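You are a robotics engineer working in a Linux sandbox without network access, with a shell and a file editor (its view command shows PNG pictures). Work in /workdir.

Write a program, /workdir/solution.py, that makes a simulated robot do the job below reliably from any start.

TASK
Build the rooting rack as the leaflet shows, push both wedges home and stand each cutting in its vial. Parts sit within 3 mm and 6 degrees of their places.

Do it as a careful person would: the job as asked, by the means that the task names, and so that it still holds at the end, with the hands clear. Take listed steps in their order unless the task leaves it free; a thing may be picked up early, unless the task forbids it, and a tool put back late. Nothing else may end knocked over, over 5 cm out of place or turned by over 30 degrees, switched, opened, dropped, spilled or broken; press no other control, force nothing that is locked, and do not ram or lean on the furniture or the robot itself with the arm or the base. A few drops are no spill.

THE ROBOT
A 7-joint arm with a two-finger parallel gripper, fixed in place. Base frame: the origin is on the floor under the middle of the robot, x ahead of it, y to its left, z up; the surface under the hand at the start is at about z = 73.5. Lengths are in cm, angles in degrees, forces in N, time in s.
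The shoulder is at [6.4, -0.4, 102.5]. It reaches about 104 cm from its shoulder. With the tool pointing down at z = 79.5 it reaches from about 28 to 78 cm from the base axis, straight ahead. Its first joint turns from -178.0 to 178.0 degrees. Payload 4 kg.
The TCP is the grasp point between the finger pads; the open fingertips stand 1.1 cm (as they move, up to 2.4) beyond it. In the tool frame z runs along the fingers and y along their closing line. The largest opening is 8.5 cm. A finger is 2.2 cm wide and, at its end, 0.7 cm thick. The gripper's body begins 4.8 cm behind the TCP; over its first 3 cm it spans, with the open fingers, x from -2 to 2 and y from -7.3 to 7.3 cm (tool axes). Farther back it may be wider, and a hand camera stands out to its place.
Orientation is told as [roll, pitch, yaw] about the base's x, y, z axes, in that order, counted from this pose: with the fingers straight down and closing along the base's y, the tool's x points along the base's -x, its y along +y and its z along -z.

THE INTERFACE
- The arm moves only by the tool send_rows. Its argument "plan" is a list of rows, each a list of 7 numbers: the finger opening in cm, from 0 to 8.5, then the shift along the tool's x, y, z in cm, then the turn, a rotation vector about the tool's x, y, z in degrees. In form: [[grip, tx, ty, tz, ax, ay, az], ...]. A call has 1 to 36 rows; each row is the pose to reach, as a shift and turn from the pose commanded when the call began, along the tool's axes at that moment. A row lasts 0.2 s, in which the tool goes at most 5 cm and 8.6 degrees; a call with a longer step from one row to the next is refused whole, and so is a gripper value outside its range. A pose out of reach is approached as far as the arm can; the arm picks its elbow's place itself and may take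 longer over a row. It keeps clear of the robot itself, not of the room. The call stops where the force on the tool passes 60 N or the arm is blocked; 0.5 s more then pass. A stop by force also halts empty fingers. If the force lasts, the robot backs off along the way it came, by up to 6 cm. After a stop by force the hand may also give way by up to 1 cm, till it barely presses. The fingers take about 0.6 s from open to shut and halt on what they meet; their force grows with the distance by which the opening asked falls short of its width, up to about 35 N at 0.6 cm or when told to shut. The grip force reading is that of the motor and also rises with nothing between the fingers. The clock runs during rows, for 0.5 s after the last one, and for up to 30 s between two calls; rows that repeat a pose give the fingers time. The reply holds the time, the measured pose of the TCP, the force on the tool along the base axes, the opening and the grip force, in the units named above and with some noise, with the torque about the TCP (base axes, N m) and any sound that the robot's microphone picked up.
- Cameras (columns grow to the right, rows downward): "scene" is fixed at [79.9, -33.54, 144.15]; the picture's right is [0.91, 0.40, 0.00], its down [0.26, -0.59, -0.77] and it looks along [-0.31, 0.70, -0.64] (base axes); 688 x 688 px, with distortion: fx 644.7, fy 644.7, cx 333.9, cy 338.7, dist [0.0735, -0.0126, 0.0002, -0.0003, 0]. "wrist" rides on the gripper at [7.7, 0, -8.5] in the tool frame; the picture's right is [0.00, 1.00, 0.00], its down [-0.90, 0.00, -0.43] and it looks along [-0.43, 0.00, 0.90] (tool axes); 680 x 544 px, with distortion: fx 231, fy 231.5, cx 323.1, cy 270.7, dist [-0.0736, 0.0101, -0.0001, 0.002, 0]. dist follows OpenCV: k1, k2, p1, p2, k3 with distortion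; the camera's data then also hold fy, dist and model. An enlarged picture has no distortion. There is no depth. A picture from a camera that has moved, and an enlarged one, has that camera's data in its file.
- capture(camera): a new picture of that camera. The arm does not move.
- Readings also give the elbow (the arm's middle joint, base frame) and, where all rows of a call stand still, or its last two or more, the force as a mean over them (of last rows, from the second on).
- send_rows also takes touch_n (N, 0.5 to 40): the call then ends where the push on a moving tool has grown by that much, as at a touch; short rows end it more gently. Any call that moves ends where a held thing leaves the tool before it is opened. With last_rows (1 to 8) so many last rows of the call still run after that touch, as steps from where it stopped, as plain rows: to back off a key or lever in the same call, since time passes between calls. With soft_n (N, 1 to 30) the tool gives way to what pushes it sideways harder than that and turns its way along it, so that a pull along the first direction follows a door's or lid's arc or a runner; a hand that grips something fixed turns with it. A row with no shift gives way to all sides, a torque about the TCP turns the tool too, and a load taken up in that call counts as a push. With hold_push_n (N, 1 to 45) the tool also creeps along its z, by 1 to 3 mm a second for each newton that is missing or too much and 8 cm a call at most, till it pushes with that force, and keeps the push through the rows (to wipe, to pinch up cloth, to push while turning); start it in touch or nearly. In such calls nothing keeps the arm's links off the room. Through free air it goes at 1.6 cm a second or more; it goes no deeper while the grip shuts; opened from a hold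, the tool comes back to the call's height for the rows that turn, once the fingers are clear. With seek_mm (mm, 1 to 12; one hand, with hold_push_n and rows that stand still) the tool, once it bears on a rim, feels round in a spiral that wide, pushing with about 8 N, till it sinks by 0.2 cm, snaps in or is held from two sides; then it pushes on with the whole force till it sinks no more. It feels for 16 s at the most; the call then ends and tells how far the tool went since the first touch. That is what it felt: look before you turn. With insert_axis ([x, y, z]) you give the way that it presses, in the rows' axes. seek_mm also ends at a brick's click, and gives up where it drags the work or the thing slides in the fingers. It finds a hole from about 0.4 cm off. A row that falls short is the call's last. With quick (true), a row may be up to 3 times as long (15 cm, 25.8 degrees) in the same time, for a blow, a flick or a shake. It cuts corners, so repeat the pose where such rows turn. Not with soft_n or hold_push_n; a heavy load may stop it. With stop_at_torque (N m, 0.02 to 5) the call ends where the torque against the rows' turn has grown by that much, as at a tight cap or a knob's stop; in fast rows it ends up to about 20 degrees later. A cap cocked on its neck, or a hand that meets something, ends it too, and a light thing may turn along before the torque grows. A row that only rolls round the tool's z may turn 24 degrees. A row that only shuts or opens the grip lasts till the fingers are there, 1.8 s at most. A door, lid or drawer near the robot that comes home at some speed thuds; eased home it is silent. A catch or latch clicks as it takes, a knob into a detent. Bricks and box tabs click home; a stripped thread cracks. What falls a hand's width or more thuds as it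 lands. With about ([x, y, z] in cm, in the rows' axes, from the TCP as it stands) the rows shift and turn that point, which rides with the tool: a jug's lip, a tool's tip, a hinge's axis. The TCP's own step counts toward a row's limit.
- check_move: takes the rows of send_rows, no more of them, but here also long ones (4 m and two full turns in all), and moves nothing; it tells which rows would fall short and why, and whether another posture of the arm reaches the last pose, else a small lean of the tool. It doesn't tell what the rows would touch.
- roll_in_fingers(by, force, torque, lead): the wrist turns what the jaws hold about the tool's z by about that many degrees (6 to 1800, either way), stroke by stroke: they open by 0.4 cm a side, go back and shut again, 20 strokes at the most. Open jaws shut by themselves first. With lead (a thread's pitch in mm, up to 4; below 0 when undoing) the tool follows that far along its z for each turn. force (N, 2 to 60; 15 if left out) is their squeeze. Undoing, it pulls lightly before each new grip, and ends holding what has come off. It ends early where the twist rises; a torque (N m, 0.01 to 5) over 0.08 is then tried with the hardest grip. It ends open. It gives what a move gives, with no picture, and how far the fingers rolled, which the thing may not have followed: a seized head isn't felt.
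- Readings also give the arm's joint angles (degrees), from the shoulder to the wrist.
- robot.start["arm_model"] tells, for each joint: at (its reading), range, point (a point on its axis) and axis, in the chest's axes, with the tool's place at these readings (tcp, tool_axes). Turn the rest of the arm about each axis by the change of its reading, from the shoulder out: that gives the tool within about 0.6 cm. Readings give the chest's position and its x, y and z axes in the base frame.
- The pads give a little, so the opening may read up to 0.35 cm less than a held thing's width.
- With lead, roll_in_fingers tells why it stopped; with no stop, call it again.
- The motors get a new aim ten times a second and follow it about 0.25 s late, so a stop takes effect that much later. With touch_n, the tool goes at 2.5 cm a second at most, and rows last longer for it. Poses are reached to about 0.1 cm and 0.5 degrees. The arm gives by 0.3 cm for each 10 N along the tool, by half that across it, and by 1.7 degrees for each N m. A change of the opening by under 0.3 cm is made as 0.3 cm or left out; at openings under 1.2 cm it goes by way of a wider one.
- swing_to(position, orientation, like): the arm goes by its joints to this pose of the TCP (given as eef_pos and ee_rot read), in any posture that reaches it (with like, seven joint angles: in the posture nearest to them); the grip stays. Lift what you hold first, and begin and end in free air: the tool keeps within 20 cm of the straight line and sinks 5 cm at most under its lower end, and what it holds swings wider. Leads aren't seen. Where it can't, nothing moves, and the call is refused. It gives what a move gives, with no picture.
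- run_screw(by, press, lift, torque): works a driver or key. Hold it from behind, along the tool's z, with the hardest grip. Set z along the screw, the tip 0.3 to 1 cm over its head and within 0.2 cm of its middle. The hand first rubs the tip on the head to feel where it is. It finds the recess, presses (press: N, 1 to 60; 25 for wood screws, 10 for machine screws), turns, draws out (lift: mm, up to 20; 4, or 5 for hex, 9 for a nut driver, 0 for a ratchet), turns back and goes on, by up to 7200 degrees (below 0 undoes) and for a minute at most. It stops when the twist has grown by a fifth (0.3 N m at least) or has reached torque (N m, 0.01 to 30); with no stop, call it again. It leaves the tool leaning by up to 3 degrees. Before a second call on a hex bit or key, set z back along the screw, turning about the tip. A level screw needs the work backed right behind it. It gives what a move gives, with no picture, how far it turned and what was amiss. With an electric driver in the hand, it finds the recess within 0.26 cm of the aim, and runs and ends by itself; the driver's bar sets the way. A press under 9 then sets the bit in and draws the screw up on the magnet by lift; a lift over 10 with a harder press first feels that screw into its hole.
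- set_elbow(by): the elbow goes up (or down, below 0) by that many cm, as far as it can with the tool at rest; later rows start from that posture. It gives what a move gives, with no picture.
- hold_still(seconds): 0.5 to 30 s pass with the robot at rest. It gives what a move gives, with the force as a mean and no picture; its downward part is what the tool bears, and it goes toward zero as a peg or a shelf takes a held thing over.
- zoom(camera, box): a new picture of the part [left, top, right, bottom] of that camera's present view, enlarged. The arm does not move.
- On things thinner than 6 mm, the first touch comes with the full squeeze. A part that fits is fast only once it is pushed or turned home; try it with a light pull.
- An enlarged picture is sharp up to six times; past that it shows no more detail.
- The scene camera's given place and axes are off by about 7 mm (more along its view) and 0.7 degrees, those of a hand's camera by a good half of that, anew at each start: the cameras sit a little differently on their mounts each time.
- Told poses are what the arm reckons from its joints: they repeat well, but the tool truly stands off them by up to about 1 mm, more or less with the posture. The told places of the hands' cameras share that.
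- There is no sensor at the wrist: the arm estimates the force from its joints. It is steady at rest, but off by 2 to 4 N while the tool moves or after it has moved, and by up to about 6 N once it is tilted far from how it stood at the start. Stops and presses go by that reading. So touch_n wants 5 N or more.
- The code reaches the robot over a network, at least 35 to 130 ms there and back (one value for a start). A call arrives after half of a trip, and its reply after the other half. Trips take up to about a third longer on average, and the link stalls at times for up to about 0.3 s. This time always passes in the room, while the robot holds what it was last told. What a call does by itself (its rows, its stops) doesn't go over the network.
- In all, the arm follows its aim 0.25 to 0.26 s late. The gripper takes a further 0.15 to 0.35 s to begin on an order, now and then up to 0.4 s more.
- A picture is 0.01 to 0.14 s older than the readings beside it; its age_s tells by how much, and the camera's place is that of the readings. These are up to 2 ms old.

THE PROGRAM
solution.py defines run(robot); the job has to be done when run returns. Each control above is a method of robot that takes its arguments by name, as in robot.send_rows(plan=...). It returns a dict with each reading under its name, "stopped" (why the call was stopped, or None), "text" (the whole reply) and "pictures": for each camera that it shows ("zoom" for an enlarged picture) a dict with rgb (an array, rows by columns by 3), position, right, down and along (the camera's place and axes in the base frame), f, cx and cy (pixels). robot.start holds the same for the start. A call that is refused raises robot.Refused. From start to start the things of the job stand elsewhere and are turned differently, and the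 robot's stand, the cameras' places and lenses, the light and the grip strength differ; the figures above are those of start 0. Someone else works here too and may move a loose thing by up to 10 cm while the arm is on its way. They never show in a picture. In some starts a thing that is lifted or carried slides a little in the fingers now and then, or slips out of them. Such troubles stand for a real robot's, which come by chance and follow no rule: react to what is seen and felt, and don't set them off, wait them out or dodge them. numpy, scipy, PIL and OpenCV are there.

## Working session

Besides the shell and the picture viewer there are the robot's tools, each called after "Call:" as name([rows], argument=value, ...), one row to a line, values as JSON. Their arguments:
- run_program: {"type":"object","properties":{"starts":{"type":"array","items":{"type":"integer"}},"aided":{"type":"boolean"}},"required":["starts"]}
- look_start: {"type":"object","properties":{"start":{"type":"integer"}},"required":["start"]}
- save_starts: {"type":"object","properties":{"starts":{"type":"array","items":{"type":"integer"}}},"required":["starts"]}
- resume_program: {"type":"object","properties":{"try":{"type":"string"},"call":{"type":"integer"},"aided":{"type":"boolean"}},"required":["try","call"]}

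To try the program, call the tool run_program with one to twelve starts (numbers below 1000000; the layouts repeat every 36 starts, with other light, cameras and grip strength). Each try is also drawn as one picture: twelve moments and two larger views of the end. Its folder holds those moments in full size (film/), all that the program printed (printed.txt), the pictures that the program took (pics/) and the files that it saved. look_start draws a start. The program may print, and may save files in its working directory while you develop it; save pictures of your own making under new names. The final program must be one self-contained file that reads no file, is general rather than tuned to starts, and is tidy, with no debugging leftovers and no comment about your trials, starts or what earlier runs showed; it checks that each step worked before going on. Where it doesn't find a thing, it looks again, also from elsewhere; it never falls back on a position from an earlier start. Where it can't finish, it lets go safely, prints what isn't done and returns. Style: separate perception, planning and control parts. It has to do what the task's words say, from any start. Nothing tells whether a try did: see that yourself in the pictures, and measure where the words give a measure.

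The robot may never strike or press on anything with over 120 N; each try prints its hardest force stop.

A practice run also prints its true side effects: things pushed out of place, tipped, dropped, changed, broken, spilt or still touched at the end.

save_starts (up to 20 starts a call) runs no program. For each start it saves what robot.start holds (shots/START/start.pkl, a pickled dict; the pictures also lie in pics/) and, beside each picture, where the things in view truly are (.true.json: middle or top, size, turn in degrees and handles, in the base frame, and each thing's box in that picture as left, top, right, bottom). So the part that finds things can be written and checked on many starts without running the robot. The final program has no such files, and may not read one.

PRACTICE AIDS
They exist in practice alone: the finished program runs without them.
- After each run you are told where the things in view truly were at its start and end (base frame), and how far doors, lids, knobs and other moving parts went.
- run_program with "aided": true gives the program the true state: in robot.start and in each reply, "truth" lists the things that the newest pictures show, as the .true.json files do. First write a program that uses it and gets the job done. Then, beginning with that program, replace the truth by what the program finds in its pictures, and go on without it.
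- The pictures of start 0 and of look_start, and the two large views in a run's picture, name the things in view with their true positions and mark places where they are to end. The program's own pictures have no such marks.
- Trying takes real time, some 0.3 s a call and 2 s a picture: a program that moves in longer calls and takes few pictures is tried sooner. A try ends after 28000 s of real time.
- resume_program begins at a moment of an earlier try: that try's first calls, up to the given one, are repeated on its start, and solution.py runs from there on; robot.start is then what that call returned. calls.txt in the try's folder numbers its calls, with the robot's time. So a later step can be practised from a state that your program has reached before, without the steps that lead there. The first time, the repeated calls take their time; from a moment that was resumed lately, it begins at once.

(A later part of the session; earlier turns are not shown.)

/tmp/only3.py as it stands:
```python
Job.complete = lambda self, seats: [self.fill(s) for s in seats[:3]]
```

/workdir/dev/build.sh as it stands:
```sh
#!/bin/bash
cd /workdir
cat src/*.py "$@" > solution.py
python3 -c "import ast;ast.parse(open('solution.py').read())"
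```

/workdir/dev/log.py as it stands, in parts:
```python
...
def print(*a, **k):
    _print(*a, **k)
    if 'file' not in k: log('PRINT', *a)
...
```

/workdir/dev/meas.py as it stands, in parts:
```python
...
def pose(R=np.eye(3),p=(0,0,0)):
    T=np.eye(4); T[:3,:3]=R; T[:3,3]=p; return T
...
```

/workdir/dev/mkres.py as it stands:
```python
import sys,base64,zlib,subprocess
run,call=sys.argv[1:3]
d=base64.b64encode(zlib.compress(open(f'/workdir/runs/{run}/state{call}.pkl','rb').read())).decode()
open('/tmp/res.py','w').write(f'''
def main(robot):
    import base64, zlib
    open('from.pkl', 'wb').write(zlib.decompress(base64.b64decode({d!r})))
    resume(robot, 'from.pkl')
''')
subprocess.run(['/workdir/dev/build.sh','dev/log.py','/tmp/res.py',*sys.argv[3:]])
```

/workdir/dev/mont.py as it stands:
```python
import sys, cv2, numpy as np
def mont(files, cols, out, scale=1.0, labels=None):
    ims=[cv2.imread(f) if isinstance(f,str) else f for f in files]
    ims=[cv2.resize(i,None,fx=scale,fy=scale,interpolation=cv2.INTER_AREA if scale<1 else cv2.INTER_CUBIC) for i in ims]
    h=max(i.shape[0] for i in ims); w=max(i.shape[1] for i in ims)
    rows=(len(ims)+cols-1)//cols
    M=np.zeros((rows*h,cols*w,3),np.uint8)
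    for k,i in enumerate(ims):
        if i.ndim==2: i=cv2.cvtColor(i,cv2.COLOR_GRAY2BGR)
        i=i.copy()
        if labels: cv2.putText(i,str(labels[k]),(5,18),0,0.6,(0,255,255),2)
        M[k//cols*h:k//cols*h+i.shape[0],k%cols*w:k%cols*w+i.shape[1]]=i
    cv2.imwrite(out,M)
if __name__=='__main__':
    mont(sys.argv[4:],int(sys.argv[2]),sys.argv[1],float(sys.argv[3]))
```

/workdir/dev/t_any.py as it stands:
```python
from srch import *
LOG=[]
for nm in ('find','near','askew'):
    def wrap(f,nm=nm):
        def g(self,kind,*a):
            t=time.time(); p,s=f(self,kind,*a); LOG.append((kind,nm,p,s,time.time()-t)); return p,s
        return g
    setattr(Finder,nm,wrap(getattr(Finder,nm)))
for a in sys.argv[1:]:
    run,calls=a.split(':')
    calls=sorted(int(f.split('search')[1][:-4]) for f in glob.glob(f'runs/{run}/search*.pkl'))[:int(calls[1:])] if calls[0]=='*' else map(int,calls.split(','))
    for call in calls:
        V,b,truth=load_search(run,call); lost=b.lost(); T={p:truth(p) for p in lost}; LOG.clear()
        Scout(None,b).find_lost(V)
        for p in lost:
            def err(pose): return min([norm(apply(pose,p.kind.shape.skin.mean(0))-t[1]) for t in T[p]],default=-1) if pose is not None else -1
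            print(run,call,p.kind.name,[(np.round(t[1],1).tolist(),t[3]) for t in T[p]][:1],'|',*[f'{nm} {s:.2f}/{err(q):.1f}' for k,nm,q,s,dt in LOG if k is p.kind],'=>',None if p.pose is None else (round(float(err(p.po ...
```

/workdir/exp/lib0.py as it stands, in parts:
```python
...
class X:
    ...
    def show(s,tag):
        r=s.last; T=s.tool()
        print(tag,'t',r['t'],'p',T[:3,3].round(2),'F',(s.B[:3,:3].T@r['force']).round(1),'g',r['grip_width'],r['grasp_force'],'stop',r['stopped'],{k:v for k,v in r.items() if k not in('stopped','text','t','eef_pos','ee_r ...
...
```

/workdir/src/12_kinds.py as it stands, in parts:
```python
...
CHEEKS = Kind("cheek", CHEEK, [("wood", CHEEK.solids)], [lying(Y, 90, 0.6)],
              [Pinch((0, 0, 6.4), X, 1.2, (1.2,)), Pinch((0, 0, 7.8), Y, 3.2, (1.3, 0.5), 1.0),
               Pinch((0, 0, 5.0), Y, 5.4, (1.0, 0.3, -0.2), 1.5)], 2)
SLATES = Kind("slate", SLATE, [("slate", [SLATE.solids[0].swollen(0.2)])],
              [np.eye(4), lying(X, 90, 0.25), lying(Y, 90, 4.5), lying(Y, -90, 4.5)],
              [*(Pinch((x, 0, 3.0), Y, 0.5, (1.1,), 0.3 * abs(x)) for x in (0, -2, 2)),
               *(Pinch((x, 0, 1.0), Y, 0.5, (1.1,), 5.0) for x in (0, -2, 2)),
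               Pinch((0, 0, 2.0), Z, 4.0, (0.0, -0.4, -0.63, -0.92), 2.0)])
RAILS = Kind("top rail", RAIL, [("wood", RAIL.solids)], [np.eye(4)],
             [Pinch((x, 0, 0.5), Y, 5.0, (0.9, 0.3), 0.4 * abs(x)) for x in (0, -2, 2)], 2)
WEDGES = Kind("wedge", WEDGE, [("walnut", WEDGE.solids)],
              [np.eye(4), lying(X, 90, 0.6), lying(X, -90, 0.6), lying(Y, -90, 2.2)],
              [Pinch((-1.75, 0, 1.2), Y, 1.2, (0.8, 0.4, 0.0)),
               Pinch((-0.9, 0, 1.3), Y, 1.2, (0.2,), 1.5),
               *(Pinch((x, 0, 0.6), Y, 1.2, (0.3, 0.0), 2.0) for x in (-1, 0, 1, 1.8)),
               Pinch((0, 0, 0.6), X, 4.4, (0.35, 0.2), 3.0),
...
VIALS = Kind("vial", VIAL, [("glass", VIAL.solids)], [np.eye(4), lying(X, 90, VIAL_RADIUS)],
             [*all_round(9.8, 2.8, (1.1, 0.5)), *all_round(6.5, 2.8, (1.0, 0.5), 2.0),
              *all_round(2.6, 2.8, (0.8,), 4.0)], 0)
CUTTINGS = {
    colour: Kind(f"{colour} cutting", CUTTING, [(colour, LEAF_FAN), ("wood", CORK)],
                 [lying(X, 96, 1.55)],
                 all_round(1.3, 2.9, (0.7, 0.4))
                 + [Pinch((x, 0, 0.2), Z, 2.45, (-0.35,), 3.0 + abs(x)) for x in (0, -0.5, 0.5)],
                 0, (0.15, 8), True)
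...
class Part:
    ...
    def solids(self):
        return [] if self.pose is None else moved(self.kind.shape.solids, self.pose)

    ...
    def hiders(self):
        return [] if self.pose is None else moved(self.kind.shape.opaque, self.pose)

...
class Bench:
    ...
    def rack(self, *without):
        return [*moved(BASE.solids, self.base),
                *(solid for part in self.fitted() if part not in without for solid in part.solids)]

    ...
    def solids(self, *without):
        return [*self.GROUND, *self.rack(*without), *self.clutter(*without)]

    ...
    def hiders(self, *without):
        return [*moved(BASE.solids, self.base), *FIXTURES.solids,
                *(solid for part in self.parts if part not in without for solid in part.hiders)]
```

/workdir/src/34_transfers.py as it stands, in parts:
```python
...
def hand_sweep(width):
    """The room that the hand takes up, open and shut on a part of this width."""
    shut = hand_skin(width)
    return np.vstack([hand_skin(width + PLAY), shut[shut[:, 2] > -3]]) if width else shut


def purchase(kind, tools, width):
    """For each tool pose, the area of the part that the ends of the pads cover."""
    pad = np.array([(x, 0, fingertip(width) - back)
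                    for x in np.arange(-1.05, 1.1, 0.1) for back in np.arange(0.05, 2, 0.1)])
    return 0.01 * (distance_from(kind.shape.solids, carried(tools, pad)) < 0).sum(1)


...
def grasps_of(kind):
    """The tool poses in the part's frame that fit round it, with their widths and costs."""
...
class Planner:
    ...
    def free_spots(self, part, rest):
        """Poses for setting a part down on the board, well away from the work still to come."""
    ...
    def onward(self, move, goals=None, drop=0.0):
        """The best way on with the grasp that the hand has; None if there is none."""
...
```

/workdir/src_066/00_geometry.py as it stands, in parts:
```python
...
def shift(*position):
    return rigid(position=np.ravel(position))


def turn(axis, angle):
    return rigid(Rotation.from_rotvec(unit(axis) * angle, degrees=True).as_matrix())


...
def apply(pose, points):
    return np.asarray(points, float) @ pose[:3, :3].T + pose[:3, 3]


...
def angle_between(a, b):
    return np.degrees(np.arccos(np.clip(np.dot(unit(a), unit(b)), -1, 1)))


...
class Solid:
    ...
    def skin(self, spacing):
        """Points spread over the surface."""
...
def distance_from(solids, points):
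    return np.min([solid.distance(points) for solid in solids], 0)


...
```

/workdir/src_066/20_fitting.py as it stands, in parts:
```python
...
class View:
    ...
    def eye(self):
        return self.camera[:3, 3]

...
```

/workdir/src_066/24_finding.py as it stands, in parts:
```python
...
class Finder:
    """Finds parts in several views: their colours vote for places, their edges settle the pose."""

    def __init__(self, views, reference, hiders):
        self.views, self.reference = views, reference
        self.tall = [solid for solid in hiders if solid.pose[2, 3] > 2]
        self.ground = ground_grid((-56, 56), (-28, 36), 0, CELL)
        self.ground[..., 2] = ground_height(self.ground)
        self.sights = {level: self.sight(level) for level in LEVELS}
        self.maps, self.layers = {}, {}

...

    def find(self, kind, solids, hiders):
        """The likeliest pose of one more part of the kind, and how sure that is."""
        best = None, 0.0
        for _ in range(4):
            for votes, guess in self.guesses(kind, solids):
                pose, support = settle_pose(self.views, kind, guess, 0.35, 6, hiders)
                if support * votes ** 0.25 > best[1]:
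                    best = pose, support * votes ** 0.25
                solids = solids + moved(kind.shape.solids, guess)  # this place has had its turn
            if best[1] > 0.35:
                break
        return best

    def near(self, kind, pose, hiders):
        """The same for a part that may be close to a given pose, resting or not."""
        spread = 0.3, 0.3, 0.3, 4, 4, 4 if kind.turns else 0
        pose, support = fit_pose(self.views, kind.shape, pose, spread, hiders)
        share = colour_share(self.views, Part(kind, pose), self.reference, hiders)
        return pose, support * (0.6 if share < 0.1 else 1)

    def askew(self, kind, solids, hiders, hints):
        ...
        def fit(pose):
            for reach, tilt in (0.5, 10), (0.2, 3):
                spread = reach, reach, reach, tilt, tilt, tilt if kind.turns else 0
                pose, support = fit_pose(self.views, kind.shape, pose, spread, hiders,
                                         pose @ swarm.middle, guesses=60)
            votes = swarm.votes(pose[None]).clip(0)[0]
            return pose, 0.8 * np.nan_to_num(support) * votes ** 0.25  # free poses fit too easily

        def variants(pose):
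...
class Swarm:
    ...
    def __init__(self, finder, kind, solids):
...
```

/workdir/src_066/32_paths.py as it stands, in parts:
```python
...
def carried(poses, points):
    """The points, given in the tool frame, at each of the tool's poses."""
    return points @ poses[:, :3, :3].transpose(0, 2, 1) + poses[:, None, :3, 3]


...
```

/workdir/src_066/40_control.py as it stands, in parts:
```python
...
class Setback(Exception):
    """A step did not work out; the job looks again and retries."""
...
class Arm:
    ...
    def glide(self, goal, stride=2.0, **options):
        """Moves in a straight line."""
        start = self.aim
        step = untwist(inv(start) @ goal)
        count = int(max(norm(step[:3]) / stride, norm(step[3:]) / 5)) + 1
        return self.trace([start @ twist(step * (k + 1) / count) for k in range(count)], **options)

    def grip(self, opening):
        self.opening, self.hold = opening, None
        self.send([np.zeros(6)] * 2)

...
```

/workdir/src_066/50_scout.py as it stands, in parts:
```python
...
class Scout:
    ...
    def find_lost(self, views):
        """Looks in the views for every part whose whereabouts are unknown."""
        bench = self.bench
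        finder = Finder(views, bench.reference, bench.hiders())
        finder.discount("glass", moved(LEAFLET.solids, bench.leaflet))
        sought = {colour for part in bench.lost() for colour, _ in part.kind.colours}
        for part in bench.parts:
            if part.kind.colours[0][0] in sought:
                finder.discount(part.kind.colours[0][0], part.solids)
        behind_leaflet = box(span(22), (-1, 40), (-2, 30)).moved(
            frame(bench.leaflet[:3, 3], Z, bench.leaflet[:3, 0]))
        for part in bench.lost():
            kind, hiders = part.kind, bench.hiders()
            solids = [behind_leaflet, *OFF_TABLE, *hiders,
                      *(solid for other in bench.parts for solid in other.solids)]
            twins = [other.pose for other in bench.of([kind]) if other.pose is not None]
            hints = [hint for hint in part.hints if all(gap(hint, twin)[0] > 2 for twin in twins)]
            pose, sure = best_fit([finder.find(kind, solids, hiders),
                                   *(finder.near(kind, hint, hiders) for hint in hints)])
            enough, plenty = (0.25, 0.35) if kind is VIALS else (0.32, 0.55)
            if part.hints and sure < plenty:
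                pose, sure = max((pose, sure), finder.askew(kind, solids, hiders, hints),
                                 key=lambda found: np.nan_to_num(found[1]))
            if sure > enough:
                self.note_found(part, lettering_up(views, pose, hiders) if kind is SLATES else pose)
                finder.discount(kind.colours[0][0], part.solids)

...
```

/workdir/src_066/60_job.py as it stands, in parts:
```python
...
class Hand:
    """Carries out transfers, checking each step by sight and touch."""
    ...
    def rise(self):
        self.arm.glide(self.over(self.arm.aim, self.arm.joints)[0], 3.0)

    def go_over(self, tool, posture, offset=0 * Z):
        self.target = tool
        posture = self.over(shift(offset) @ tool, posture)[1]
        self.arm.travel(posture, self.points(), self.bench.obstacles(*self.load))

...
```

```bash
cd /workdir; cp -r src src_068; cat > /tmp/e5.py <<'E'
import sys; sys.path.insert(0,'/workdir/dev'); from ed import *
sub('24_finding.py','''    def __init__(self, views, reference, hiders):
        self.views, self.reference = views, reference
        self.tall = [solid for solid in hiders if solid.pose[2, 3] > 2]
''','''    def __init__(self, views, bench):
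        self.views, self.reference, self.rack = views, bench.reference, bench.rack()
        self.tall = [solid for solid in bench.hiders() if solid.pose[2, 3] > 2]
''')
sub('24_finding.py','''    def find(self, kind, solids, hiders):
''','''    def credit(self, kind, pose):
        """Less than 1 for a part that would lie inside the rack; few of its edges would show."""
        depth = -distance_from(self.rack, apply(pose, kind.shape.solids[0].skin(0.5))).min()
        return 1 if abs(pose[2, 2]) > 0.9 else np.interp(depth, (0.15, 0.6), (1, 0.6))

    def find(self, kind, solids, hiders):
''')
sub('24_finding.py','''                if support * votes ** 0.25 > best[1]:
                    best = pose, support * votes ** 0.25
''','''                sure = support * votes ** 0.25 * self.credit(kind, pose)
                if sure > best[1]:
                    best = pose, sure
''')
sub('24_finding.py','''        return pose, support * (0.6 if share < 0.1 else 1)
''','''        return pose, support * (0.6 if share < 0.1 else 1) * self.credit(kind, pose)
''')
sub('24_finding.py','''            return pose, 0.8 * np.nan_to_num(support) * votes ** 0.25  # free poses fit too easily
''','''            sure = np.nan_to_num(support) * votes ** 0.25 * self.credit(kind, pose)
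            return pose, 0.8 * sure  # free poses fit too easily
''')
sub('50_scout.py','Finder(views, bench.reference, bench.hiders())','Finder(views, bench)')
E
python3 /tmp/e5.py; dev/build.sh; OMP_NUM_THREADS=1 dev/py dev/t_any.py 066_start1987:*4 066_start1772:*4
```

```text
066_start1987 138 slate [([0.0, -3.5, 3.5], 8)] | find 0.25/45.0 near 0.32/34.4 near 0.70/0.2 => (0.2, 8) 9s
066_start1987 173 slate [([0.1, -5.4, 1.6], 131)] | find 0.41/0.7 near 0.29/1.9 askew 0.26/0.6 => (0.7, 180) 21s
066_start1987 195 slate [([0.1, -5.4, 1.6], 131)] | find 0.39/0.9 near 0.59/1.5 => (1.5, 92) 2s
066_start1987 215 slate [([0.1, -5.4, 1.6], 131)] | find 0.39/0.9 near 0.51/1.4 askew 0.35/0.3 => (1.4, 94) 20s
066_start1772 95 green cutting [([18.9, -3.2, 1.9], 76)] | find 0.47/1.0 near 0.72/1.0 => (1.0, 77) 2s
066_start1772 160 cheek [([20.9, 1.4, 6.3], 0)] | find 0.26/41.2 near 0.63/0.3 near 0.27/7.0 => (0.3, 0) 6s
066_start1772 230 slate [([-2.3, 2.0, 4.1], 180)] | find 0.21/43.1 near 0.33/31.1 near 0.38/6.5 askew 0.47/0.1 => (0.1, 179) 29s
066_start1772 260 slate [([-2.3, 8.1, 0.3], 90)] | find 0.67/0.1 near 0.43/4.1 => (0.1, 90) 3s
```

```bash
cd /workdir; cp src_068/*.py src/; cat >> /tmp/only3.py <<'E'
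ATTEMPTS = 10
E
python3 dev/mkres.py 066_start1772 241 /tmp/only3.py
```

```text
(no output)
```

Call:
resume_program(try="066_start1772", call=241, aided=true)

```text
start 1772: the program ran to its end; ended at 1168 s after 304 calls; force stops 0; side effects: none; picture: runs/069_start1772/film.png
truly, at the start (base frame, cm): side cheek middle [34.4, 57.0, 79.6], turned -45.0 degrees; locking wedge middle [19.1, 67.5, 75.4], turned -67.0 degrees; side cheek middle [66.2, 25.2, 79.6], turned -45.0 degrees; locking wedge middle [60.1, 38.9, 75.4], turned 136.0 degrees; top rail middle [36.9, 27.7, 76.1], turned -45.0 degrees; rooting vial middle [38.4, 38.4, 79.9], turned -109.0 degrees; tradescantia cutting middle [72.1, 29.7, 75.7], turned -141.0 degrees; rooting vial middle [23.9, 51.9, 79.9], turned 102.0 degrees; pothos cutting middle [61.0, 23.8, 76.1], turned 27.0 degrees; rooting vial middle [42.1, 30.7, 79.9], turned -12.0 degrees; coleus cutting middle [74.1, 19.6, 75.8], turned -115.0 degrees; rooting vial middle [16.0, 59.8, 79.9], turned 180.0 degrees; philodendron cutting middle [74.1, 8.7, 75.8], turned 119.0 degrees; slate sign middle [27.3, 65.5, 76.8], turned -45.0 degrees; work board middle [44.1, 34.9, 76.6], turned -45.0 degrees; rooting rack base middle [49.3, 40.1, 75.4], turned -45.0 degrees
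truly, at the end (base frame, cm): side cheek middle [39.5, 49.9, 80.2], turned -45.0 degrees; locking wedge middle [19.1, 67.5, 75.4], turned -67.0 degrees; side cheek middle [59.0, 30.4, 80.2], turned -45.0 degrees; locking wedge middle [60.1, 38.9, 75.4], turned 136.0 degrees; top rail middle [36.9, 27.7, 76.1], turned -45.0 degrees; rooting vial middle [38.4, 38.4, 79.9], turned -109.0 degrees; tradescantia cutting middle [72.1, 29.7, 75.7], turned -141.0 degrees; rooting vial middle [23.9, 51.9, 79.9], turned 102.0 degrees; pothos cutting middle [11.7, 55.3, 75.8], turned 102.0 degrees; rooting vial middle [42.1, 30.7, 79.9], turned -12.0 degrees; coleus cutting middle [74.1, 19.6, 75.8], turned -115.0 degrees; rooting vial middle [16.0, 59.8, 79.9], turned 180.0 degrees; philodendron cutting middle [74.1, 8.7, 75.8], turned 119.0 degrees; slate sign middle [38.8, 66.1, 73.7], turned 135.0 degrees; work board middle [44.1, 34.9, 76.6], turned -45.0 degrees; rooting rack base middle [49.2, 40.1, 75.4], turned -45.0 degrees
slate: the slate was not gripped
slate: the slate was not gripped
slate: no room for the fingers at the slate
slate: the slate was not gripped
slate: no slate is to be had
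Giving up: the slate could not be fitted.
Not done: slate, top rail, left wedge, right wedge, vial 1, vial 2, vial 3, vial 4, purple cutting, green cutting, red cutting, yellow cutting
calls 545 real 712 t 1168.4
```

```bash
cd /workdir; grep -E "askew|PLAN|found slate|PRINT|fit confirm| g [34]\.[0-9]+ " runs/069_start1772/log.txt | cut -c1-200 | head -70
```

```text
#265  found slate (array([-2.22,  6.14,  0.25]), array([-0.,  1.,  0.])) 0.66
#265 PLAN nudge slate [-2.22  6.14  0.25] [-10.3   -0.04   0.  ]
#269  fit confirm SLATE [268, 269] [-0.02  0.06  0.   -0.   -0.   -0.09] s0.66 at [-2.28  6.12  0.25]
#269  fit confirm SLATE [268, 269] [-0.02  0.05  0.    0.   -0.   -0.09] s0.65 at [-2.27  6.12  0.25]
#269  fit confirm SLATE [268, 269] [-0.02  0.06  0.   -0.   -0.   -0.09] s0.66 at [-2.28  6.12  0.25]
#272  fit confirm SLATE [271, 272] [-0.01  0.    0.   -0.   -0.    0.01] s0.58 at [-2.28  6.11  0.25]
#272  fit confirm SLATE [271, 272] [-0.01  0.   -0.   -0.   -0.    0.01] s0.58 at [-2.28  6.11  0.25]
#272  fit confirm SLATE [271, 272] [-0.01  0.   -0.    0.   -0.    0.01] s0.58 at [-2.28  6.11  0.25]
#299  found slate (array([-12.26,   6.3 ,   0.25]), array([0., 1., 0.])) 0.63
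#299 PLAN nudge slate [-12.26   6.24   0.02] [-5.3   0.02  0.  ]
#304  fit confirm SLATE [303, 304] [ 0.05  0.01  0.   -0.   -0.    0.32] s0.61 at [-12.26   6.29   0.02]
#304  fit confirm SLATE [303, 304] [ 0.05  0.01  0.   -0.   -0.    0.3 ] s0.61 at [-12.26   6.29   0.02]
#304  fit confirm SLATE [303, 304] [ 0.05  0.01 -0.   -0.   -0.    0.32] s0.61 at [-12.26   6.29   0.02]
#307  fit confirm SLATE [306, 307] [-0.    0.02 -0.    0.   -0.    0.13] s0.34 at [-12.27   6.28   0.02]
#307  fit confirm SLATE [306, 307] [-0.    0.02 -0.    0.    0.    0.12] s0.34 at [-12.28   6.28   0.02]
#307  fit confirm SLATE [306, 307] [-0.    0.02  0.    0.    0.    0.13] s0.34 at [-12.27   6.28   0.02]
#332  found slate (array([-17.14,   6.24,   0.25]), array([-0.01,  1.  ,  0.  ])) 0.7
#332 PLAN slate ('slate', array([-17.17,   6.24,   0.05]), '>', array([ 40. , -14. ,   4.5]), False, np.float64(4.0), 31, 60, np.float64(19.0))
#337  fit confirm SLATE [336, 337] [ 0.05 -0.    0.   -0.    0.    0.16] s0.75 at [-17.16   6.29   0.05]
#337  fit confirm SLATE [336, 337] [ 0.05 -0.    0.   -0.    0.    0.16] s0.75 at [-17.16   6.29   0.05]
#337  fit confirm SLATE [336, 337] [ 0.05 -0.   -0.   -0.    0.    0.13] s0.75 at [-17.16   6.29   0.05]
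#340  fit confirm SLATE [339, 340] [ 0.02 -0.06 -0.   -0.    0.   -0.24] s0.60 at [-17.1    6.31   0.05]
#340  fit confirm SLATE [339, 340] [ 0.02 -0.06 -0.   -0.    0.   -0.24] s0.60 at [-17.11   6.31   0.05]
#340  fit confirm SLATE [339, 340] [ 0.02 -0.07 -0.    0.    0.   -0.24] s0.61 at [-17.1    6.31   0.05]
#342   send_ n2  t694 [-18.75   8.03   2.98] F [ 2.2 -0.8 -0.2] g 3.0 0.4 
#343 PRINT slate: the slate was not gripped
#366  found slate (array([-17.19,   6.74,   0.25]), array([0.05, 1.  , 0.  ])) 0.67
#366 PLAN slate ('slate', array([-17.21,   6.69,   0.08]), '>', array([ 38.27, -17.  ,   4.5 ]), False, np.float64(4.0), 21, 70, np.float64(14.8))
#371  fit confirm SLATE [370, 371] [ 0.06  0.01 -0.    0.    0.    0.09] s0.82 at [-17.21   6.75   0.08]
#371  fit confirm SLATE [370, 371] [ 0.06  0.01 -0.   -0.    0.    0.09] s0.82 at [-17.21   6.75   0.08]
#371  fit confirm SLATE [370, 371] [0.06 0.01 0.   0.   0.   0.09] s0.82 at [-17.21   6.75   0.08]
#374  fit confirm SLATE [373, 374] [-0.04  0.03 -0.    0.    0.    0.04] s0.83 at [-17.24   6.71   0.08]
#374  fit confirm SLATE [373, 374] [-0.04  0.03  0.    0.   -0.    0.04] s0.83 at [-17.24   6.71   0.08]
#374  fit confirm SLATE [373, 374] [-0.04  0.03  0.   -0.    0.    0.03] s0.83 at [-17.24   6.71   0.08]
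#376   send_ n2  t768 [-18.27   8.53   3.15] F [ 1.6  0.8 -0.4] g 3.0 0.2 
#377 PRINT slate: the slate was not gripped
#398  found slate (array([-17.08,   7.61,   0.25]), array([-0.03,  1.  ,  0.  ])) 0.42
#398 PLAN nudge slate [-17.1    7.41   0.26] [-10.3    0.03   0.  ]
#402  fit confirm SLATE [401, 402] [-0.53 -0.02  0.   -0.    0.   -1.14] s0.41 at [-17.12   6.88   0.26]
#402  fit confirm SLATE [401, 402] [-0.05 -0.02  0.   -0.    0.   -1.43] s0.41 at [-17.12   7.36   0.26]
#402  fit confirm SLATE [401, 402] [-0.53 -0.02  0.    0.    0.   -1.17] s0.42 at [-17.13   6.88   0.26]
#405  fit confirm SLATE [404, 405] [ 0.38 -0.07 -0.    0.   -0.   -0.26] s0.42 at [-17.05   7.26   0.26]
#405  fit confirm SLATE [404, 405] [ 0.09 -0.08 -0.    0.    0.   -0.04] s0.35 at [-17.04   6.97   0.26]
#405  fit confirm SLATE [404, 405] [ 0.38 -0.05 -0.   -0.   -0.   -0.17] s0.43 at [-17.07   7.26   0.26]
#429  found slate (array([-17.12,   7.51,   0.25]), array([0.02, 1.  , 0.  ])) 0.45
#429  askew slate (array([-17.04,  11.05,  -0.5 ]), array([-0.02, -0.94,  0.35])) 0.43
#429 PLAN slate ('slate', array([-17.12,   7.51,   0.25]), '>', array([ 41.73, -15.  ,   4.5 ]), False, np.float64(4.0), 30, 60, np.float64(12.2))
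#434  fit confirm SLATE [433, 434] [-0.19 -0.05 -0.   -0.   -0.    0.2 ] s0.51 at [-17.06   7.32   0.25]
#434  fit confirm SLATE [433, 434] [-0.19  0.06  0.    0.   -0.    0.21] s0.50 at [-17.17   7.32   0.25]
#434  fit confirm SLATE [433, 434] [-0.19 -0.05  0.    0.   -0.    0.2 ] s0.51 at [-17.06   7.32   0.25]
#437  fit confirm SLATE [436, 437] [-0.22 -0.01  0.   -0.   -0.    0.16] s0.42 at [-17.05   7.1    0.25]
#437  fit confirm SLATE [436, 437] [ 0.02 -0.01  0.   -0.    0.    0.05] s0.39 at [-17.06   7.33   0.25]
#437  fit confirm SLATE [436, 437] [-0.22 -0.01  0.   -0.   -0.    0.16] s0.42 at [-17.05   7.1    0.25]
#437 PRINT slate: no room for the fingers at the slate
#438 PLAN slate ('slate', array([-17.05,   7.1 ,   0.25]), '>', array([ 41.73, -17.  ,   4.5 ]), False, np.float64(4.0), 40, 50, np.float64(13.0))
#443  fit confirm SLATE [442, 443] [ 0.23  0.12  0.   -0.   -0.   -0.27] s0.39 at [-17.18   7.32   0.25]
#443  fit confirm SLATE [442, 443] [-0.03 -0.13  0.    0.   -0.   -0.04] s0.39 at [-16.92   7.06   0.25]
#443  fit confirm SLATE [442, 443] [ 0.23  0.15  0.    0.   -0.   -0.25] s0.40 at [-17.21   7.32   0.25]
#446  fit confirm SLATE [445, 446] [-0.12  0.05  0.    0.   -0.   -0.13] s0.34 at [-17.24   7.2    0.25]
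#446  fit confirm SLATE [445, 446] [-0.12  0.04  0.    0.   -0.   -0.13] s0.34 at [-17.23   7.2    0.25]
#446  fit confirm SLATE [445, 446] [-0.12  0.36 -0.    0.   -0.   -0.11] s0.36 at [-17.55   7.21   0.25]
#448   send_ n2  t958 [-15.18   9.14   2.59] F [ 1.3  0.  -0.7] g 3.04 0.0 
#449 PRINT slate: the slate was not gripped
#472  found slate (array([-17.12,   7.95,   0.25]), array([-0.01,  1.  ,  0.  ])) 0.44
#472 PLAN nudge slate [-17.13   7.73   0.59] [-10.3   -0.03   0.  ]
#477  fit confirm SLATE [476, 477] [-0.02  0.03 -0.   -0.    0.    0.2 ] s0.62 at [-17.15   7.7    0.59]
#477  fit confirm SLATE [476, 477] [-0.02  0.04 -0.    0.   -0.   -0.07] s0.63 at [-17.16   7.71   0.59]
#477  fit confirm SLATE [476, 477] [-0.04  0.03 -0.    0.    0.    0.17] s0.63 at [-17.15   7.69   0.59]
#480  fit confirm SLATE [479, 480] [ 0.02  0.02 -0.    0.   -0.   -0.12] s0.59 at [-17.18   7.73   0.59]
#480  fit confirm SLATE [479, 480] [ 0.02  0.02 -0.    0.    0.   -0.12] s0.59 at [-17.18   7.73   0.59]
```

```bash
cd /workdir; for f in $(grep -l "'slate'.*float64(4.0)" runs/*/log.txt); do echo $f; grep -E "PLAN slate|PRINT slate|SEATED slate" $f | cut -c1-175 | head -8; done 2>/dev/null | tail -70
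```

```text
runs/069_start1772/log.txt
#332 PLAN slate ('slate', array([-17.17,   6.24,   0.05]), '>', array([ 40. , -14. ,   4.5]), False, np.float64(4.0), 31, 60, np.float64(19.0))
#343 PRINT slate: the slate was not gripped
#366 PLAN slate ('slate', array([-17.21,   6.69,   0.08]), '>', array([ 38.27, -17.  ,   4.5 ]), False, np.float64(4.0), 21, 70, np.float64(14.8))
#377 PRINT slate: the slate was not gripped
#429 PLAN slate ('slate', array([-17.12,   7.51,   0.25]), '>', array([ 41.73, -15.  ,   4.5 ]), False, np.float64(4.0), 30, 60, np.float64(12.2))
#437 PRINT slate: no room for the fingers at the slate
#438 PLAN slate ('slate', array([-17.05,   7.1 ,   0.25]), '>', array([ 41.73, -17.  ,   4.5 ]), False, np.float64(4.0), 40, 50, np.float64(13.0))
#449 PRINT slate: the slate was not gripped
```

```bash
cd /workdir; ls runs | wc -l; ls runs/*/log.txt | wc -l; grep -h -E "PLAN slate \('slate'" runs/*/log.txt | grep -v -E "\[-33.5, +2.5, +0.4\]" | cut -c1-170 | head -40; grep -c "slate: it slipped" runs/*/printed.txt | grep -v ":0"
```

```text
165
144
#118 PLAN slate ('slate', array([-33.94,   2.54,   0.4 ]), '>', array([ 0. , -3.5,  0.8]), True, np.float64(0.5), 0, 0, np.float64(0.2))
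#142 PLAN slate ('slate', array([-33.41,   2.54,   0.51]), '>', array([ 0. , -3.5,  0.8]), True, np.float64(0.5), 2, 0, np.float64(0.6))
#118 PLAN slate ('slate', array([-33.42,   2.53,   0.4 ]), '>', array([ 0. , -3.5,  0.8]), True, np.float64(0.5), 0, 0, np.float64(0.2))
#145 PLAN slate ('slate', array([-33.51,   2.52,   0.43]), '>', array([ 0. , -3.5,  0.8]), True, np.float64(0.5), 2, 0, np.float64(0.2))
#149 PLAN slate ('slate', array([-33.78,   2.4 ,   0.84]), '>', array([ 0. , -3.5,  0.8]), True, np.float64(0.5), 5, 10, np.float64(3.4))
#214 PLAN slate ('slate', array([-33.51,   2.53,   0.42]), '>', array([ 0. , -3.5,  0.8]), True, np.float64(0.5), 2, 0, np.float64(0.9))
#266 PLAN slate ('slate', array([-33.37,   3.07,   0.  ]), '>', array([ 0. , -3.5,  0.8]), True, np.float64(0.5), 40, 40, np.float64(4.9))
#171 PLAN slate ('slate', array([-32.97,   2.9 ,   0.24]), '>', array([ 0. , -3.5,  0.8]), True, np.float64(0.5), 12, 0, np.float64(2.5))
#304 PLAN slate ('slate', array([-33.4 ,   2.73,   0.39]), '>', array([ 0. , -3.5,  0.8]), True, np.float64(0.5), 23, 20, np.float64(2.0))
#312 PLAN slate ('slate', array([-33.84,   2.1 ,   0.39]), '>', array([ 0. , -3.5,  0.8]), True, np.float64(0.5), 23, 20, np.float64(2.8))
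#317 PLAN slate ('slate', array([-32.85,   3.11,   0.39]), '>', array([ 0. , -3.5,  0.8]), True, np.float64(0.5), 14, 10, np.float64(1.6))
#487 PLAN slate ('slate', array([-32.66,   3.23,   0.29]), '>', array([ 0. , -3.5,  0.8]), True, np.float64(0.5), 16, 0, np.float64(3.2))
#511 PLAN slate ('slate', array([-34.43,   3.14,   0.29]), '>', array([ 0. , -3.5,  0.8]), True, np.float64(0.5), 16, 0, np.float64(1.3))
#566 PLAN slate ('slate', array([-33.51,   2.82,   0.27]), '>', array([ 0. , -3.5,  0.8]), True, np.float64(0.5), 15, 0, np.float64(1.0))
#185 PLAN slate ('slate', array([-33.41,   2.43,   0.38]), '>', array([ 0. , -3.5,  0.8]), True, np.float64(0.5), 19, 20, np.float64(1.6))
#237 PLAN slate ('slate', array([-19.42,   2.68,   1.78]), '>', array([ 0. , -3.5,  0.8]), True, np.float64(0.5), 5, 10, np.float64(0.2))
#161 PLAN slate ('slate', array([-8.36,  0.61,  2.17]), '>', array([ 0. , -3.5,  0.8]), True, np.float64(0.5), 1, 0, np.float64(0.1))
#138 PLAN slate ('slate', array([ 0.33, -3.44,  1.35]), '>', array([ 0. , -3.5,  0.8]), True, np.float64(0.5), 8, 0, np.float64(0.1))
#235 PLAN slate ('slate', array([-2.25,  2.03,  5.92]), '>', array([ 39.  , -14.27,   4.5 ]), False, np.float64(0.5), 50, 40, np.float64(7.3))
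#260 PLAN slate ('slate', array([ 39.  , -14.27,   4.5 ]), '>', array([ 0. , -3.5,  0.8]), True, np.float64(0.5), 50, 40, np.float64(3.1))
#332 PLAN slate ('slate', array([-17.17,   6.24,   0.05]), '>', array([ 40. , -14. ,   4.5]), False, np.float64(4.0), 31, 60, np.float64(19.0))
#366 PLAN slate ('slate', array([-17.21,   6.69,   0.08]), '>', array([ 38.27, -17.  ,   4.5 ]), False, np.float64(4.0), 21, 70, np.float64(14.8))
#429 PLAN slate ('slate', array([-17.12,   7.51,   0.25]), '>', array([ 41.73, -15.  ,   4.5 ]), False, np.float64(4.0), 30, 60, np.float64(12.2))
#438 PLAN slate ('slate', array([-17.05,   7.1 ,   0.25]), '>', array([ 41.73, -17.  ,   4.5 ]), False, np.float64(4.0), 40, 50, np.float64(13.0))
runs/050_start13/printed.txt:1
runs/054_start110/printed.txt:1
runs/056_start1126/printed.txt:1
runs/062_start1694/printed.txt:1
runs/062_start1731/printed.txt:2
runs/062_start1772/printed.txt:1
runs/066_start1620/printed.txt:1
runs/066_start1731/printed.txt:1
runs/066_start1772/printed.txt:1
runs/066_start1849/printed.txt:1
runs/066_start1948/printed.txt:1
runs/066_start1987/printed.txt:2
runs/066_start2065/printed.txt:1
```

```bash
cd /workdir; cat > /tmp/flat.py <<'E'
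_fit0 = Hand.fit
def _fit(self):
    if self.move.part.kind is SLATES and not _S.get('flat'):
        _S['flat'] = True
        arm, move = self.arm, self.move
        spots = self.planner.free_spots(move.part, np.eye(4))
        spots = np.array([s @ shift(0, 0, 1.0) @ turn(X, a) for s in spots for a in (-35, 35)])
        m = self.planner.onward(replace(move, seat=None), spots)
        self.go_over(m.goal @ m.grasp, m.place); arm.glide(m.goal @ m.grasp, 1.0)
        print('LAID', m.goal[:3, 3], m.goal[:3, 2]); arm.grip(5); self.move = None; self.rise()
        raise Setback('laid flat')
    return _fit0(self)
Hand.fit = _fit
E
python3 dev/mkres.py 066_start1731 99 /tmp/only3.py /tmp/flat.py
```

```text
(no output)
```

Call:
resume_program(try="066_start1731", call=99, aided=true)

```text
start 1731: the program ran to its end; ended at 526 s after 211 calls; force stops 0; side effects: none; picture: runs/070_start1731/film.png
truly, at the start (base frame, cm): side cheek middle [41.5, 50.0, 79.6], turned -45.0 degrees; locking wedge middle [15.0, 45.2, 75.4], turned -64.0 degrees; side cheek middle [73.3, 18.1, 79.6], turned -45.0 degrees; locking wedge middle [77.9, -4.7, 75.4], turned -102.0 degrees; top rail middle [43.9, 20.6, 76.1], turned -45.0 degrees; rooting vial middle [31.1, 56.1, 79.9], turned -48.0 degrees; tradescantia cutting middle [59.3, -0.1, 75.8], turned -142.0 degrees; rooting vial middle [55.2, 45.0, 79.9], turned 7.0 degrees; pothos cutting middle [77.8, 9.2, 75.8], turned 86.0 degrees; rooting vial middle [38.5, 35.7, 79.9], turned 91.0 degrees; coleus cutting middle [56.7, 20.2, 75.8], turned 33.0 degrees; rooting vial middle [61.7, 39.0, 79.9], turned -46.0 degrees; philodendron cutting middle [69.0, -7.4, 75.8], turned 42.0 degrees;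 slate sign middle [34.4, 58.4, 76.8], turned -45.0 degrees
truly, at the end (base frame, cm): side cheek middle [46.6, 42.7, 80.2], turned -45.0 degrees; locking wedge middle [15.0, 45.2, 75.4], turned -64.0 degrees; side cheek middle [66.2, 23.2, 80.2], turned -45.0 degrees; locking wedge middle [77.9, -4.7, 75.4], turned -102.0 degrees; top rail middle [43.9, 20.6, 76.1], turned -45.0 degrees; rooting vial middle [31.1, 56.1, 79.9], turned -48.0 degrees; tradescantia cutting middle [59.3, -0.1, 75.8], turned -142.0 degrees; rooting vial middle [55.2, 45.0, 79.9], turned 7.0 degrees; pothos cutting middle [77.8, 9.2, 75.8], turned 86.0 degrees; rooting vial middle [38.5, 35.7, 79.9], turned 91.0 degrees; coleus cutting middle [56.7, 20.2, 75.8], turned 33.0 degrees; rooting vial middle [61.7, 39.0, 79.9], turned -46.0 degrees; philodendron cutting middle [69.0, -7.4, 75.8], turned 42.0 degrees; slate sign middle [53.9, 30.5, 77.2], turned -45.0 degrees; work board middle [51.2, 27.9, 76.6], turned -45.0 degrees; rooting rack base middle [56.4, 33.0, 75.4], turned -45.0 degrees
LAID [-38. -10.   1.] [0.29 0.5  0.82]
slate: laid flat
slate: the slate was not gripped
slate: the slate was not gripped
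Not done: top rail, left wedge, right wedge, vial 1, vial 2, vial 3, vial 4, purple cutting, green cutting, red cutting, yellow cutting
calls 310 real 514 t 526.4
```

```bash
cd /workdir; grep -vE "share|fit (follow|at_rack)" runs/070_start1731/log.txt | sed -n '/LAID/,$p' | grep -vE " g 8\.5| g 8\.4" | cut -c1-175 | head -90
```

```text
#114 PRINT LAID [-38. -10.   1.] [0.29 0.5  0.82]
#115   send_ n2  t175 [-34.54  -9.26   4.41] F [2.2 1.3 0.9] g 4.99 0.0 
#116   send_ n4  t177 [-34.47  -9.25  16.27] F [0.8 1.1 0.8] g 4.99 0.0 
#116 PRINT slate: laid flat
#117   send_ n1  t178 [-34.48  -9.26  16.25] F [0.8 1.1 0.8] g 4.99 0.1 
#117 STEP slate real 145
#138  found slate (array([-38.42, -10.42,   0.25]), array([0.59, 0.81, 0.  ])) 0.66
#138  fit near SLATE [122, 124, 126, 128] [-0.32  0.04 -0.12  3.19  0.9   0.06] s0.52 at [-33.79   2.45   0.28]
#138 PLAN slate ('slate', array([-38.42, -10.42,   0.25]), '>', array([-39.  ,  -8.27,   4.5 ]), False, np.float64(4.0), 20, 70, np.float64(13.2))
#139   send_ n2  t233 [-24.23  -6.95  22.96] F [0.5 0.5 1.9] g 5.19 0.0 
#140   swing n0  t236 [-36.47  -9.43  14.77] F [-0.4  0.9 -0.2] g 5.19 0.0 
#142  fit confirm SLATE [141, 142] [ 0.04 -0.05 -0.   -0.    0.   -0.2 ] s0.86 at [-38.37 -10.41   0.25]
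#142  fit confirm SLATE [141, 142] [ 0.04 -0.05 -0.   -0.    0.   -0.2 ] s0.86 at [-38.37 -10.41   0.25]
#142  fit confirm SLATE [141, 142] [ 0.04 -0.05 -0.   -0.    0.   -0.2 ] s0.86 at [-38.37 -10.41   0.25]
#143   send_ n5 {'touch_n': 8.0} t240 [-36.38  -9.37   5.44] F [-1.8  1.9  0.8] g 5.19 0.1 
#145  fit confirm SLATE [144, 145] [ 0.08 -0.03  0.   -0.   -0.   -0.01] s0.83 at [-38.3  -10.36   0.25]
#145  fit confirm SLATE [144, 145] [ 0.08 -0.03  0.   -0.   -0.   -0.01] s0.83 at [-38.3  -10.36   0.25]
#145  fit confirm SLATE [144, 145] [ 0.08 -0.03  0.    0.   -0.   -0.01] s0.83 at [-38.3  -10.36   0.25]
#146   send_ n2 {'touch_n': 8.0} t242 [-36.38  -9.32   2.96] F [0.5 0.8 0.4] g 5.19 0.0 
#147   send_ n2  t244 [-36.36  -9.24   3.19] F [ 0.8 -0.4  4.4] g 2.99 0.0 
#148   send_ n2  t245 [-36.33  -9.34   2.88] F [1.1 0.2 1.1] g 5.24 0.1 
#148 PRINT slate: the slate was not gripped
#149   send_ n4  t246 [-36.3   -9.28  14.96] F [-0.4  1.8  0.1] g 5.19 0.1 
#149 STEP slate real 211
#168  found slate (array([-36.27,  -7.9 ,   0.25]), array([-0.66, -0.75,  0.  ])) 0.69
#168  fit near SLATE [152, 154, 156, 158] [-0.17  0.03 -0.8  -1.68  5.18  1.48] s0.83 at [-38.91 -10.91   0.22]
#168 PLAN slate ('slate', array([-38.91, -10.91,   0.22]), '>', array([-39.  ,  -8.27,   4.5 ]), False, np.float64(4.0), 21, 70, np.float64(15.8))
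#169   send_ n2  t300 [ 20.18 -14.01  23.96] F [-0.1 -1.1  2.1] g 5.19 0.0 
#170   swing n0  t307 [-9.81 -4.13 18.34] F [0.8 0.7 0.3] g 5.19 0.0 
#171   swing n0  t314 [-36.72 -10.08  14.91] F [0.7 1.  1.5] g 5.19 0.0 
#173  fit confirm SLATE [172, 173] [0.06 0.02 0.   0.   0.   0.27] s0.82 at [-38.88 -10.86   0.22]
#173  fit confirm SLATE [172, 173] [ 0.05  0.02  0.   -0.    0.    0.26] s0.81 at [-38.88 -10.86   0.22]
#173  fit confirm SLATE [172, 173] [0.06 0.02 0.   0.   0.   0.28] s0.82 at [-38.88 -10.86   0.22]
#174   send_ n5 {'touch_n': 8.0} t318 [-36.72 -10.07   5.61] F [-1.7  1.4  2.3] g 5.19 0.2 
#176  fit confirm SLATE [175, 176] [ 0.07  0.05  0.    0.   -0.    0.08] s0.73 at [-38.87 -10.78   0.22]
#176  fit confirm SLATE [175, 176] [ 0.07  0.05  0.    0.   -0.    0.08] s0.73 at [-38.87 -10.78   0.22]
#176  fit confirm SLATE [175, 176] [ 0.07  0.05  0.    0.   -0.    0.09] s0.73 at [-38.87 -10.78   0.22]
#177   send_ n2 {'touch_n': 8.0} t320 [-36.62  -9.92   3.05] F [-0.1 -0.8  2.2] g 5.19 0.0 
#178   send_ n2  t322 [-36.57  -9.95   3.11] F [-0.3  1.4  2.5] g 3.04 0.4 
#179   send_ n2  t323 [-36.66  -9.99   3.13] F [-1.8  0.4  0.7] g 5.24 0.0 
#179 PRINT slate: the slate was not gripped
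#180   send_ n4  t325 [-36.6   -9.91  14.92] F [0.3 1.7 1.1] g 5.24 0.2 
#180 STEP slate real 283
#200  found slate (array([-36.58,  -8.22,   0.25]), array([-0.69, -0.73,  0.  ])) 0.65
#200  fit near SLATE [183, 185, 187, 189] [-0.1  -0.02 -0.56  1.67  2.29 -0.56] s0.78 at [-39.31 -11.14   0.26]
#200 PLAN slate ('slate', array([-39.31, -11.14,   0.26]), '>', array([-39.  ,  -8.27,   4.5 ]), False, np.float64(4.0), 41, 50, np.float64(13.8))
#201   send_ n2  t379 [21.88 -8.66 22.  ] F [ 1.1  1.8 -1.4] g 5.24 0.2 
#202   send_ n1  t380 [21.78 -8.64 23.95] F [0.9 1.2 1.2] g 5.24 0.1 
#203   swing n0  t383 [13.65  1.13 21.42] F [0.2 2.1 1.7] g 5.24 0.1 
#204   swing n0  t387 [-8.89  5.32 18.58] F [-0.6  1.1  1.9] g 5.24 0.0 
#205   swing n0  t390 [-36.51 -11.14  14.8 ] F [-1.2  3.3  2.2] g 5.24 0.0 
#207  fit confirm SLATE [206, 207] [-0.02 -0.   -0.   -0.    0.    0.06] s0.91 at [-39.32 -11.15   0.26]
#207  fit confirm SLATE [206, 207] [-0.02 -0.   -0.   -0.   -0.    0.06] s0.91 at [-39.32 -11.15   0.26]
#207  fit confirm SLATE [206, 207] [-0.02 -0.   -0.   -0.   -0.    0.06] s0.91 at [-39.32 -11.15   0.26]
#208   send_ n5 {'touch_n': 8.0} t395 [-36.42 -11.1    5.11] F [0.8 2.8 0.7] g 5.24 0.1 
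#210  fit confirm SLATE [209, 210] [-0.   -0.02 -0.   -0.   -0.   -0.04] s0.86 at [-39.3  -11.17   0.26]
#210  fit confirm SLATE [209, 210] [-0.   -0.02 -0.   -0.   -0.   -0.04] s0.86 at [-39.3  -11.17   0.26]
#210  fit confirm SLATE [209, 210] [-0.   -0.02 -0.    0.   -0.   -0.04] s0.86 at [-39.3  -11.17   0.26]
#211   send_ n2 {'touch_n': 8.0} t396 [-36.46 -11.1    2.56] F [0.3 3.4 0.7] g 5.24 0.1 
#212   send_ n2  t398 [-36.43 -11.09   2.59] F [-0.1  3.6  0.1] g 4.0 23.4 
#213   send_ n3  t399 [-36.42 -11.09   4.1 ] F [-0.4  2.1 -0.7] g 4.0 23.4 
#214   send_ n4  t400 [-36.41 -11.14  15.24] F [1.5 2.6 0.8] g 4.0 23.0 
#215   swing n0  t403 [-23.96  -3.46  19.4 ] F [-0.4 -0.3  0.6] g 4.0 23.5 
#216   swing n0  t406 [-15.23  -3.96  21.27] F [-2.4  0.4  1.1] g 4.0 23.4 
#217   swing n0  t408 [-14.62  -4.97  24.69] F [ 0.8  0.8 -0.5] g 4.0 23.4 
#218   swing n0  t410 [-27.06  -8.95  20.7 ] F [-0.1  1.4  0.3] g 4.0 23.6 
#219   swing n0  t413 [-37.93 -11.22  21.02] F [ 0.4 -0.5 -0.3] g 4.0 23.2 
#220   send_ n1  t413 [-37.9  -11.18  18.99] F [0.4 1.6 1.3] g 4.0 23.1 
#224  held SLATE [221, 222, 224] [ 0.04 -0.   -0.06 -0.05 -0.7   0.02] s0.63 at [-38.93  -8.25  17.  ]
#225   send_ n6 {'touch_n': 8.0} t419 [-37.99 -11.19   8.46] F [-0.2 -0.2  0.5] g 4.0 23.0 
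#226   send_ n10 {'touch_n': 6} t422 [-38.04 -11.19   6.61] F [0.5 1.8 1.4] g 4.0 23.5 
#227   send_ n2  t423 [-37.97 -11.2    6.52] F [ 0.2  0.6 -0.5] g 5.19 0.1 
#228   send_ n4  t424 [-35.94 -12.34   8.47] F [0.1 0.8 1.2] g 5.19 0.0 
#229   send_ n3  t425 [-36.02 -12.33  14.78] F [-0.1 -0.2  1.8] g 5.19 0.0 
#229 STEP slate real 378
#229 PLAN slate ('slate', array([-39.  ,  -8.27,   4.5 ]), '>', array([ 0. , -3.5,  0.8]), True, np.float64(0.5), 50, 40, np.float64(2.8))
#230   send_ n2  t427 [-36.06 -12.33  14.68] F [0.1 0.1 2.6] g 1.72 0.0 
#231   swing n0  t429 [-47.35 -28.53  19.74] F [2.1 1.3 2.1] g 1.72 0.1 
#232   swing n0  t432 [-40.78 -44.11  21.1 ] F [-0.1  1.2  0.2] g 1.72 0.1 
#233   swing n0  t434 [-25.92 -45.3   25.08] F [-0.5  0.1 -1. ] g 1.72 0.1 
#234   swing n0  t436 [-25.37 -26.57  17.19] F [-0.3  1.8 -1.3] g 1.72 0.1 
#235   swing n0  t439 [-41.03 -11.78  14.89] F [-1.8  3.3 -0.4] g 1.72 0.0 
#237  fit confirm SLATE [236, 237] [ 0.04  0.07  0.   -0.    0.   -0.29] s0.83 at [-38.95  -8.35   4.5 ]
#237  fit confirm SLATE [236, 237] [ 0.04  0.07  0.   -0.    0.   -0.28] s0.83 at [-38.95  -8.35   4.5 ]
#237  fit confirm SLATE [236, 237] [ 0.04  0.07  0.   -0.    0.   -0.29] s0.83 at [-38.95  -8.35   4.5 ]
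#238   send_ n4 {'touch_n': 8.0} t443 [-40.94 -11.78   7.86] F [-1.6  0.8  1.2] g 1.72 0.1 
#240  fit confirm SLATE [239, 240] [-0.07  0.    0.   -0.    0.    0.35] s0.80 at [-38.92  -8.29   4.5 ]
#240  fit confirm SLATE [239, 240] [-0.06  0.    0.   -0.    0.    0.34] s0.80 at [-38.93  -8.29   4.5 ]
#240  fit confirm SLATE [239, 240] [-0.07  0.    0.   -0.    0.    0.35] s0.80 at [-38.92  -8.29   4.5 ]
#241   send_ n2 {'touch_n': 8.0} t444 [-40.96 -11.77   5.31] F [-0.   4.1  3.1] g 1.72 0.1 
```

```bash
cd /workdir; dev/build.sh; cat > dev/t_x.py <<'E'
from common import *
for kind in (CHEEKS,SLATES,RAILS,WEDGES,VIALS,CUTTINGS['red']):
    g,w,c=grasps_of(kind)
    for width in set(w):
        p=purchase(kind,g[w==width],width); print(kind.name,width,len(p),np.histogram(p,[0,0.015,0.035,0.055,0.1,0.2,0.4,9])[0])
g,w,c=grasps_of(SLATES); g=g[w==4]; T=SLATES.rests[1]@g; p=purchase(SLATES,g,4.0)
low=carried(T,hand_sweep(4.0))[...,2].min(1)
for t,pp,l in sorted({(round(angle_between(t[:3,2],-Z)),round(pp,2),round(l,2)) for t,pp,l in zip(T,p,low)}):
    if t<55: print(t,pp,l)
E
dev/py dev/t_x.py
```

```text
cheek 1.2 54 [ 0  0  0  0  0  0 54]
cheek 3.2 96 [ 0  0  0  0  0  0 96]
cheek 5.4 182 [  0   0   0   0   0   0 182]
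slate 0.5 376 [  0   0   0   0   0   0 376]
slate 4.0 244 [ 60   0   0  24   0  24 136]
top rail 5.0 240 [  0   0   0   0   0   0 240]
wedge 1.2 864 [  0   0   0   0   8  16 840]
wedge 2.0 288 [  0   0   0   0   0  36 252]
wedge 4.4 144 [  0   0   0   0   0   0 144]
vial 2.8 3600 [   0    0    0    0    0    0 3600]
red cutting 2.9 1234 [   0    0    0    0    0    0 1234]
red cutting 2.45 28 [ 0  0  0  0  0  0 28]
0 0.0 0.65
0 0.0 0.88
0 0.0 1.17
0 0.56 0.25
10 0.0 0.45
10 0.0 0.68
10 0.0 0.97
10 0.56 0.06
20 0.0 0.47
20 0.0 0.74
20 0.09 0.25
20 0.58 -0.13
30 0.0 0.5
30 0.07 0.25
30 0.23 0.05
30 0.63 -0.3
40 0.06 0.25
40 0.23 0.03
40 0.4 -0.15
40 0.71 -0.46
50 0.25 -0.1
50 0.25 -0.0
50 0.46 -0.28
50 0.46 -0.19
50 0.59 -0.43
50 0.59 -0.34
50 0.85 -0.69
50 0.85 -0.59
```

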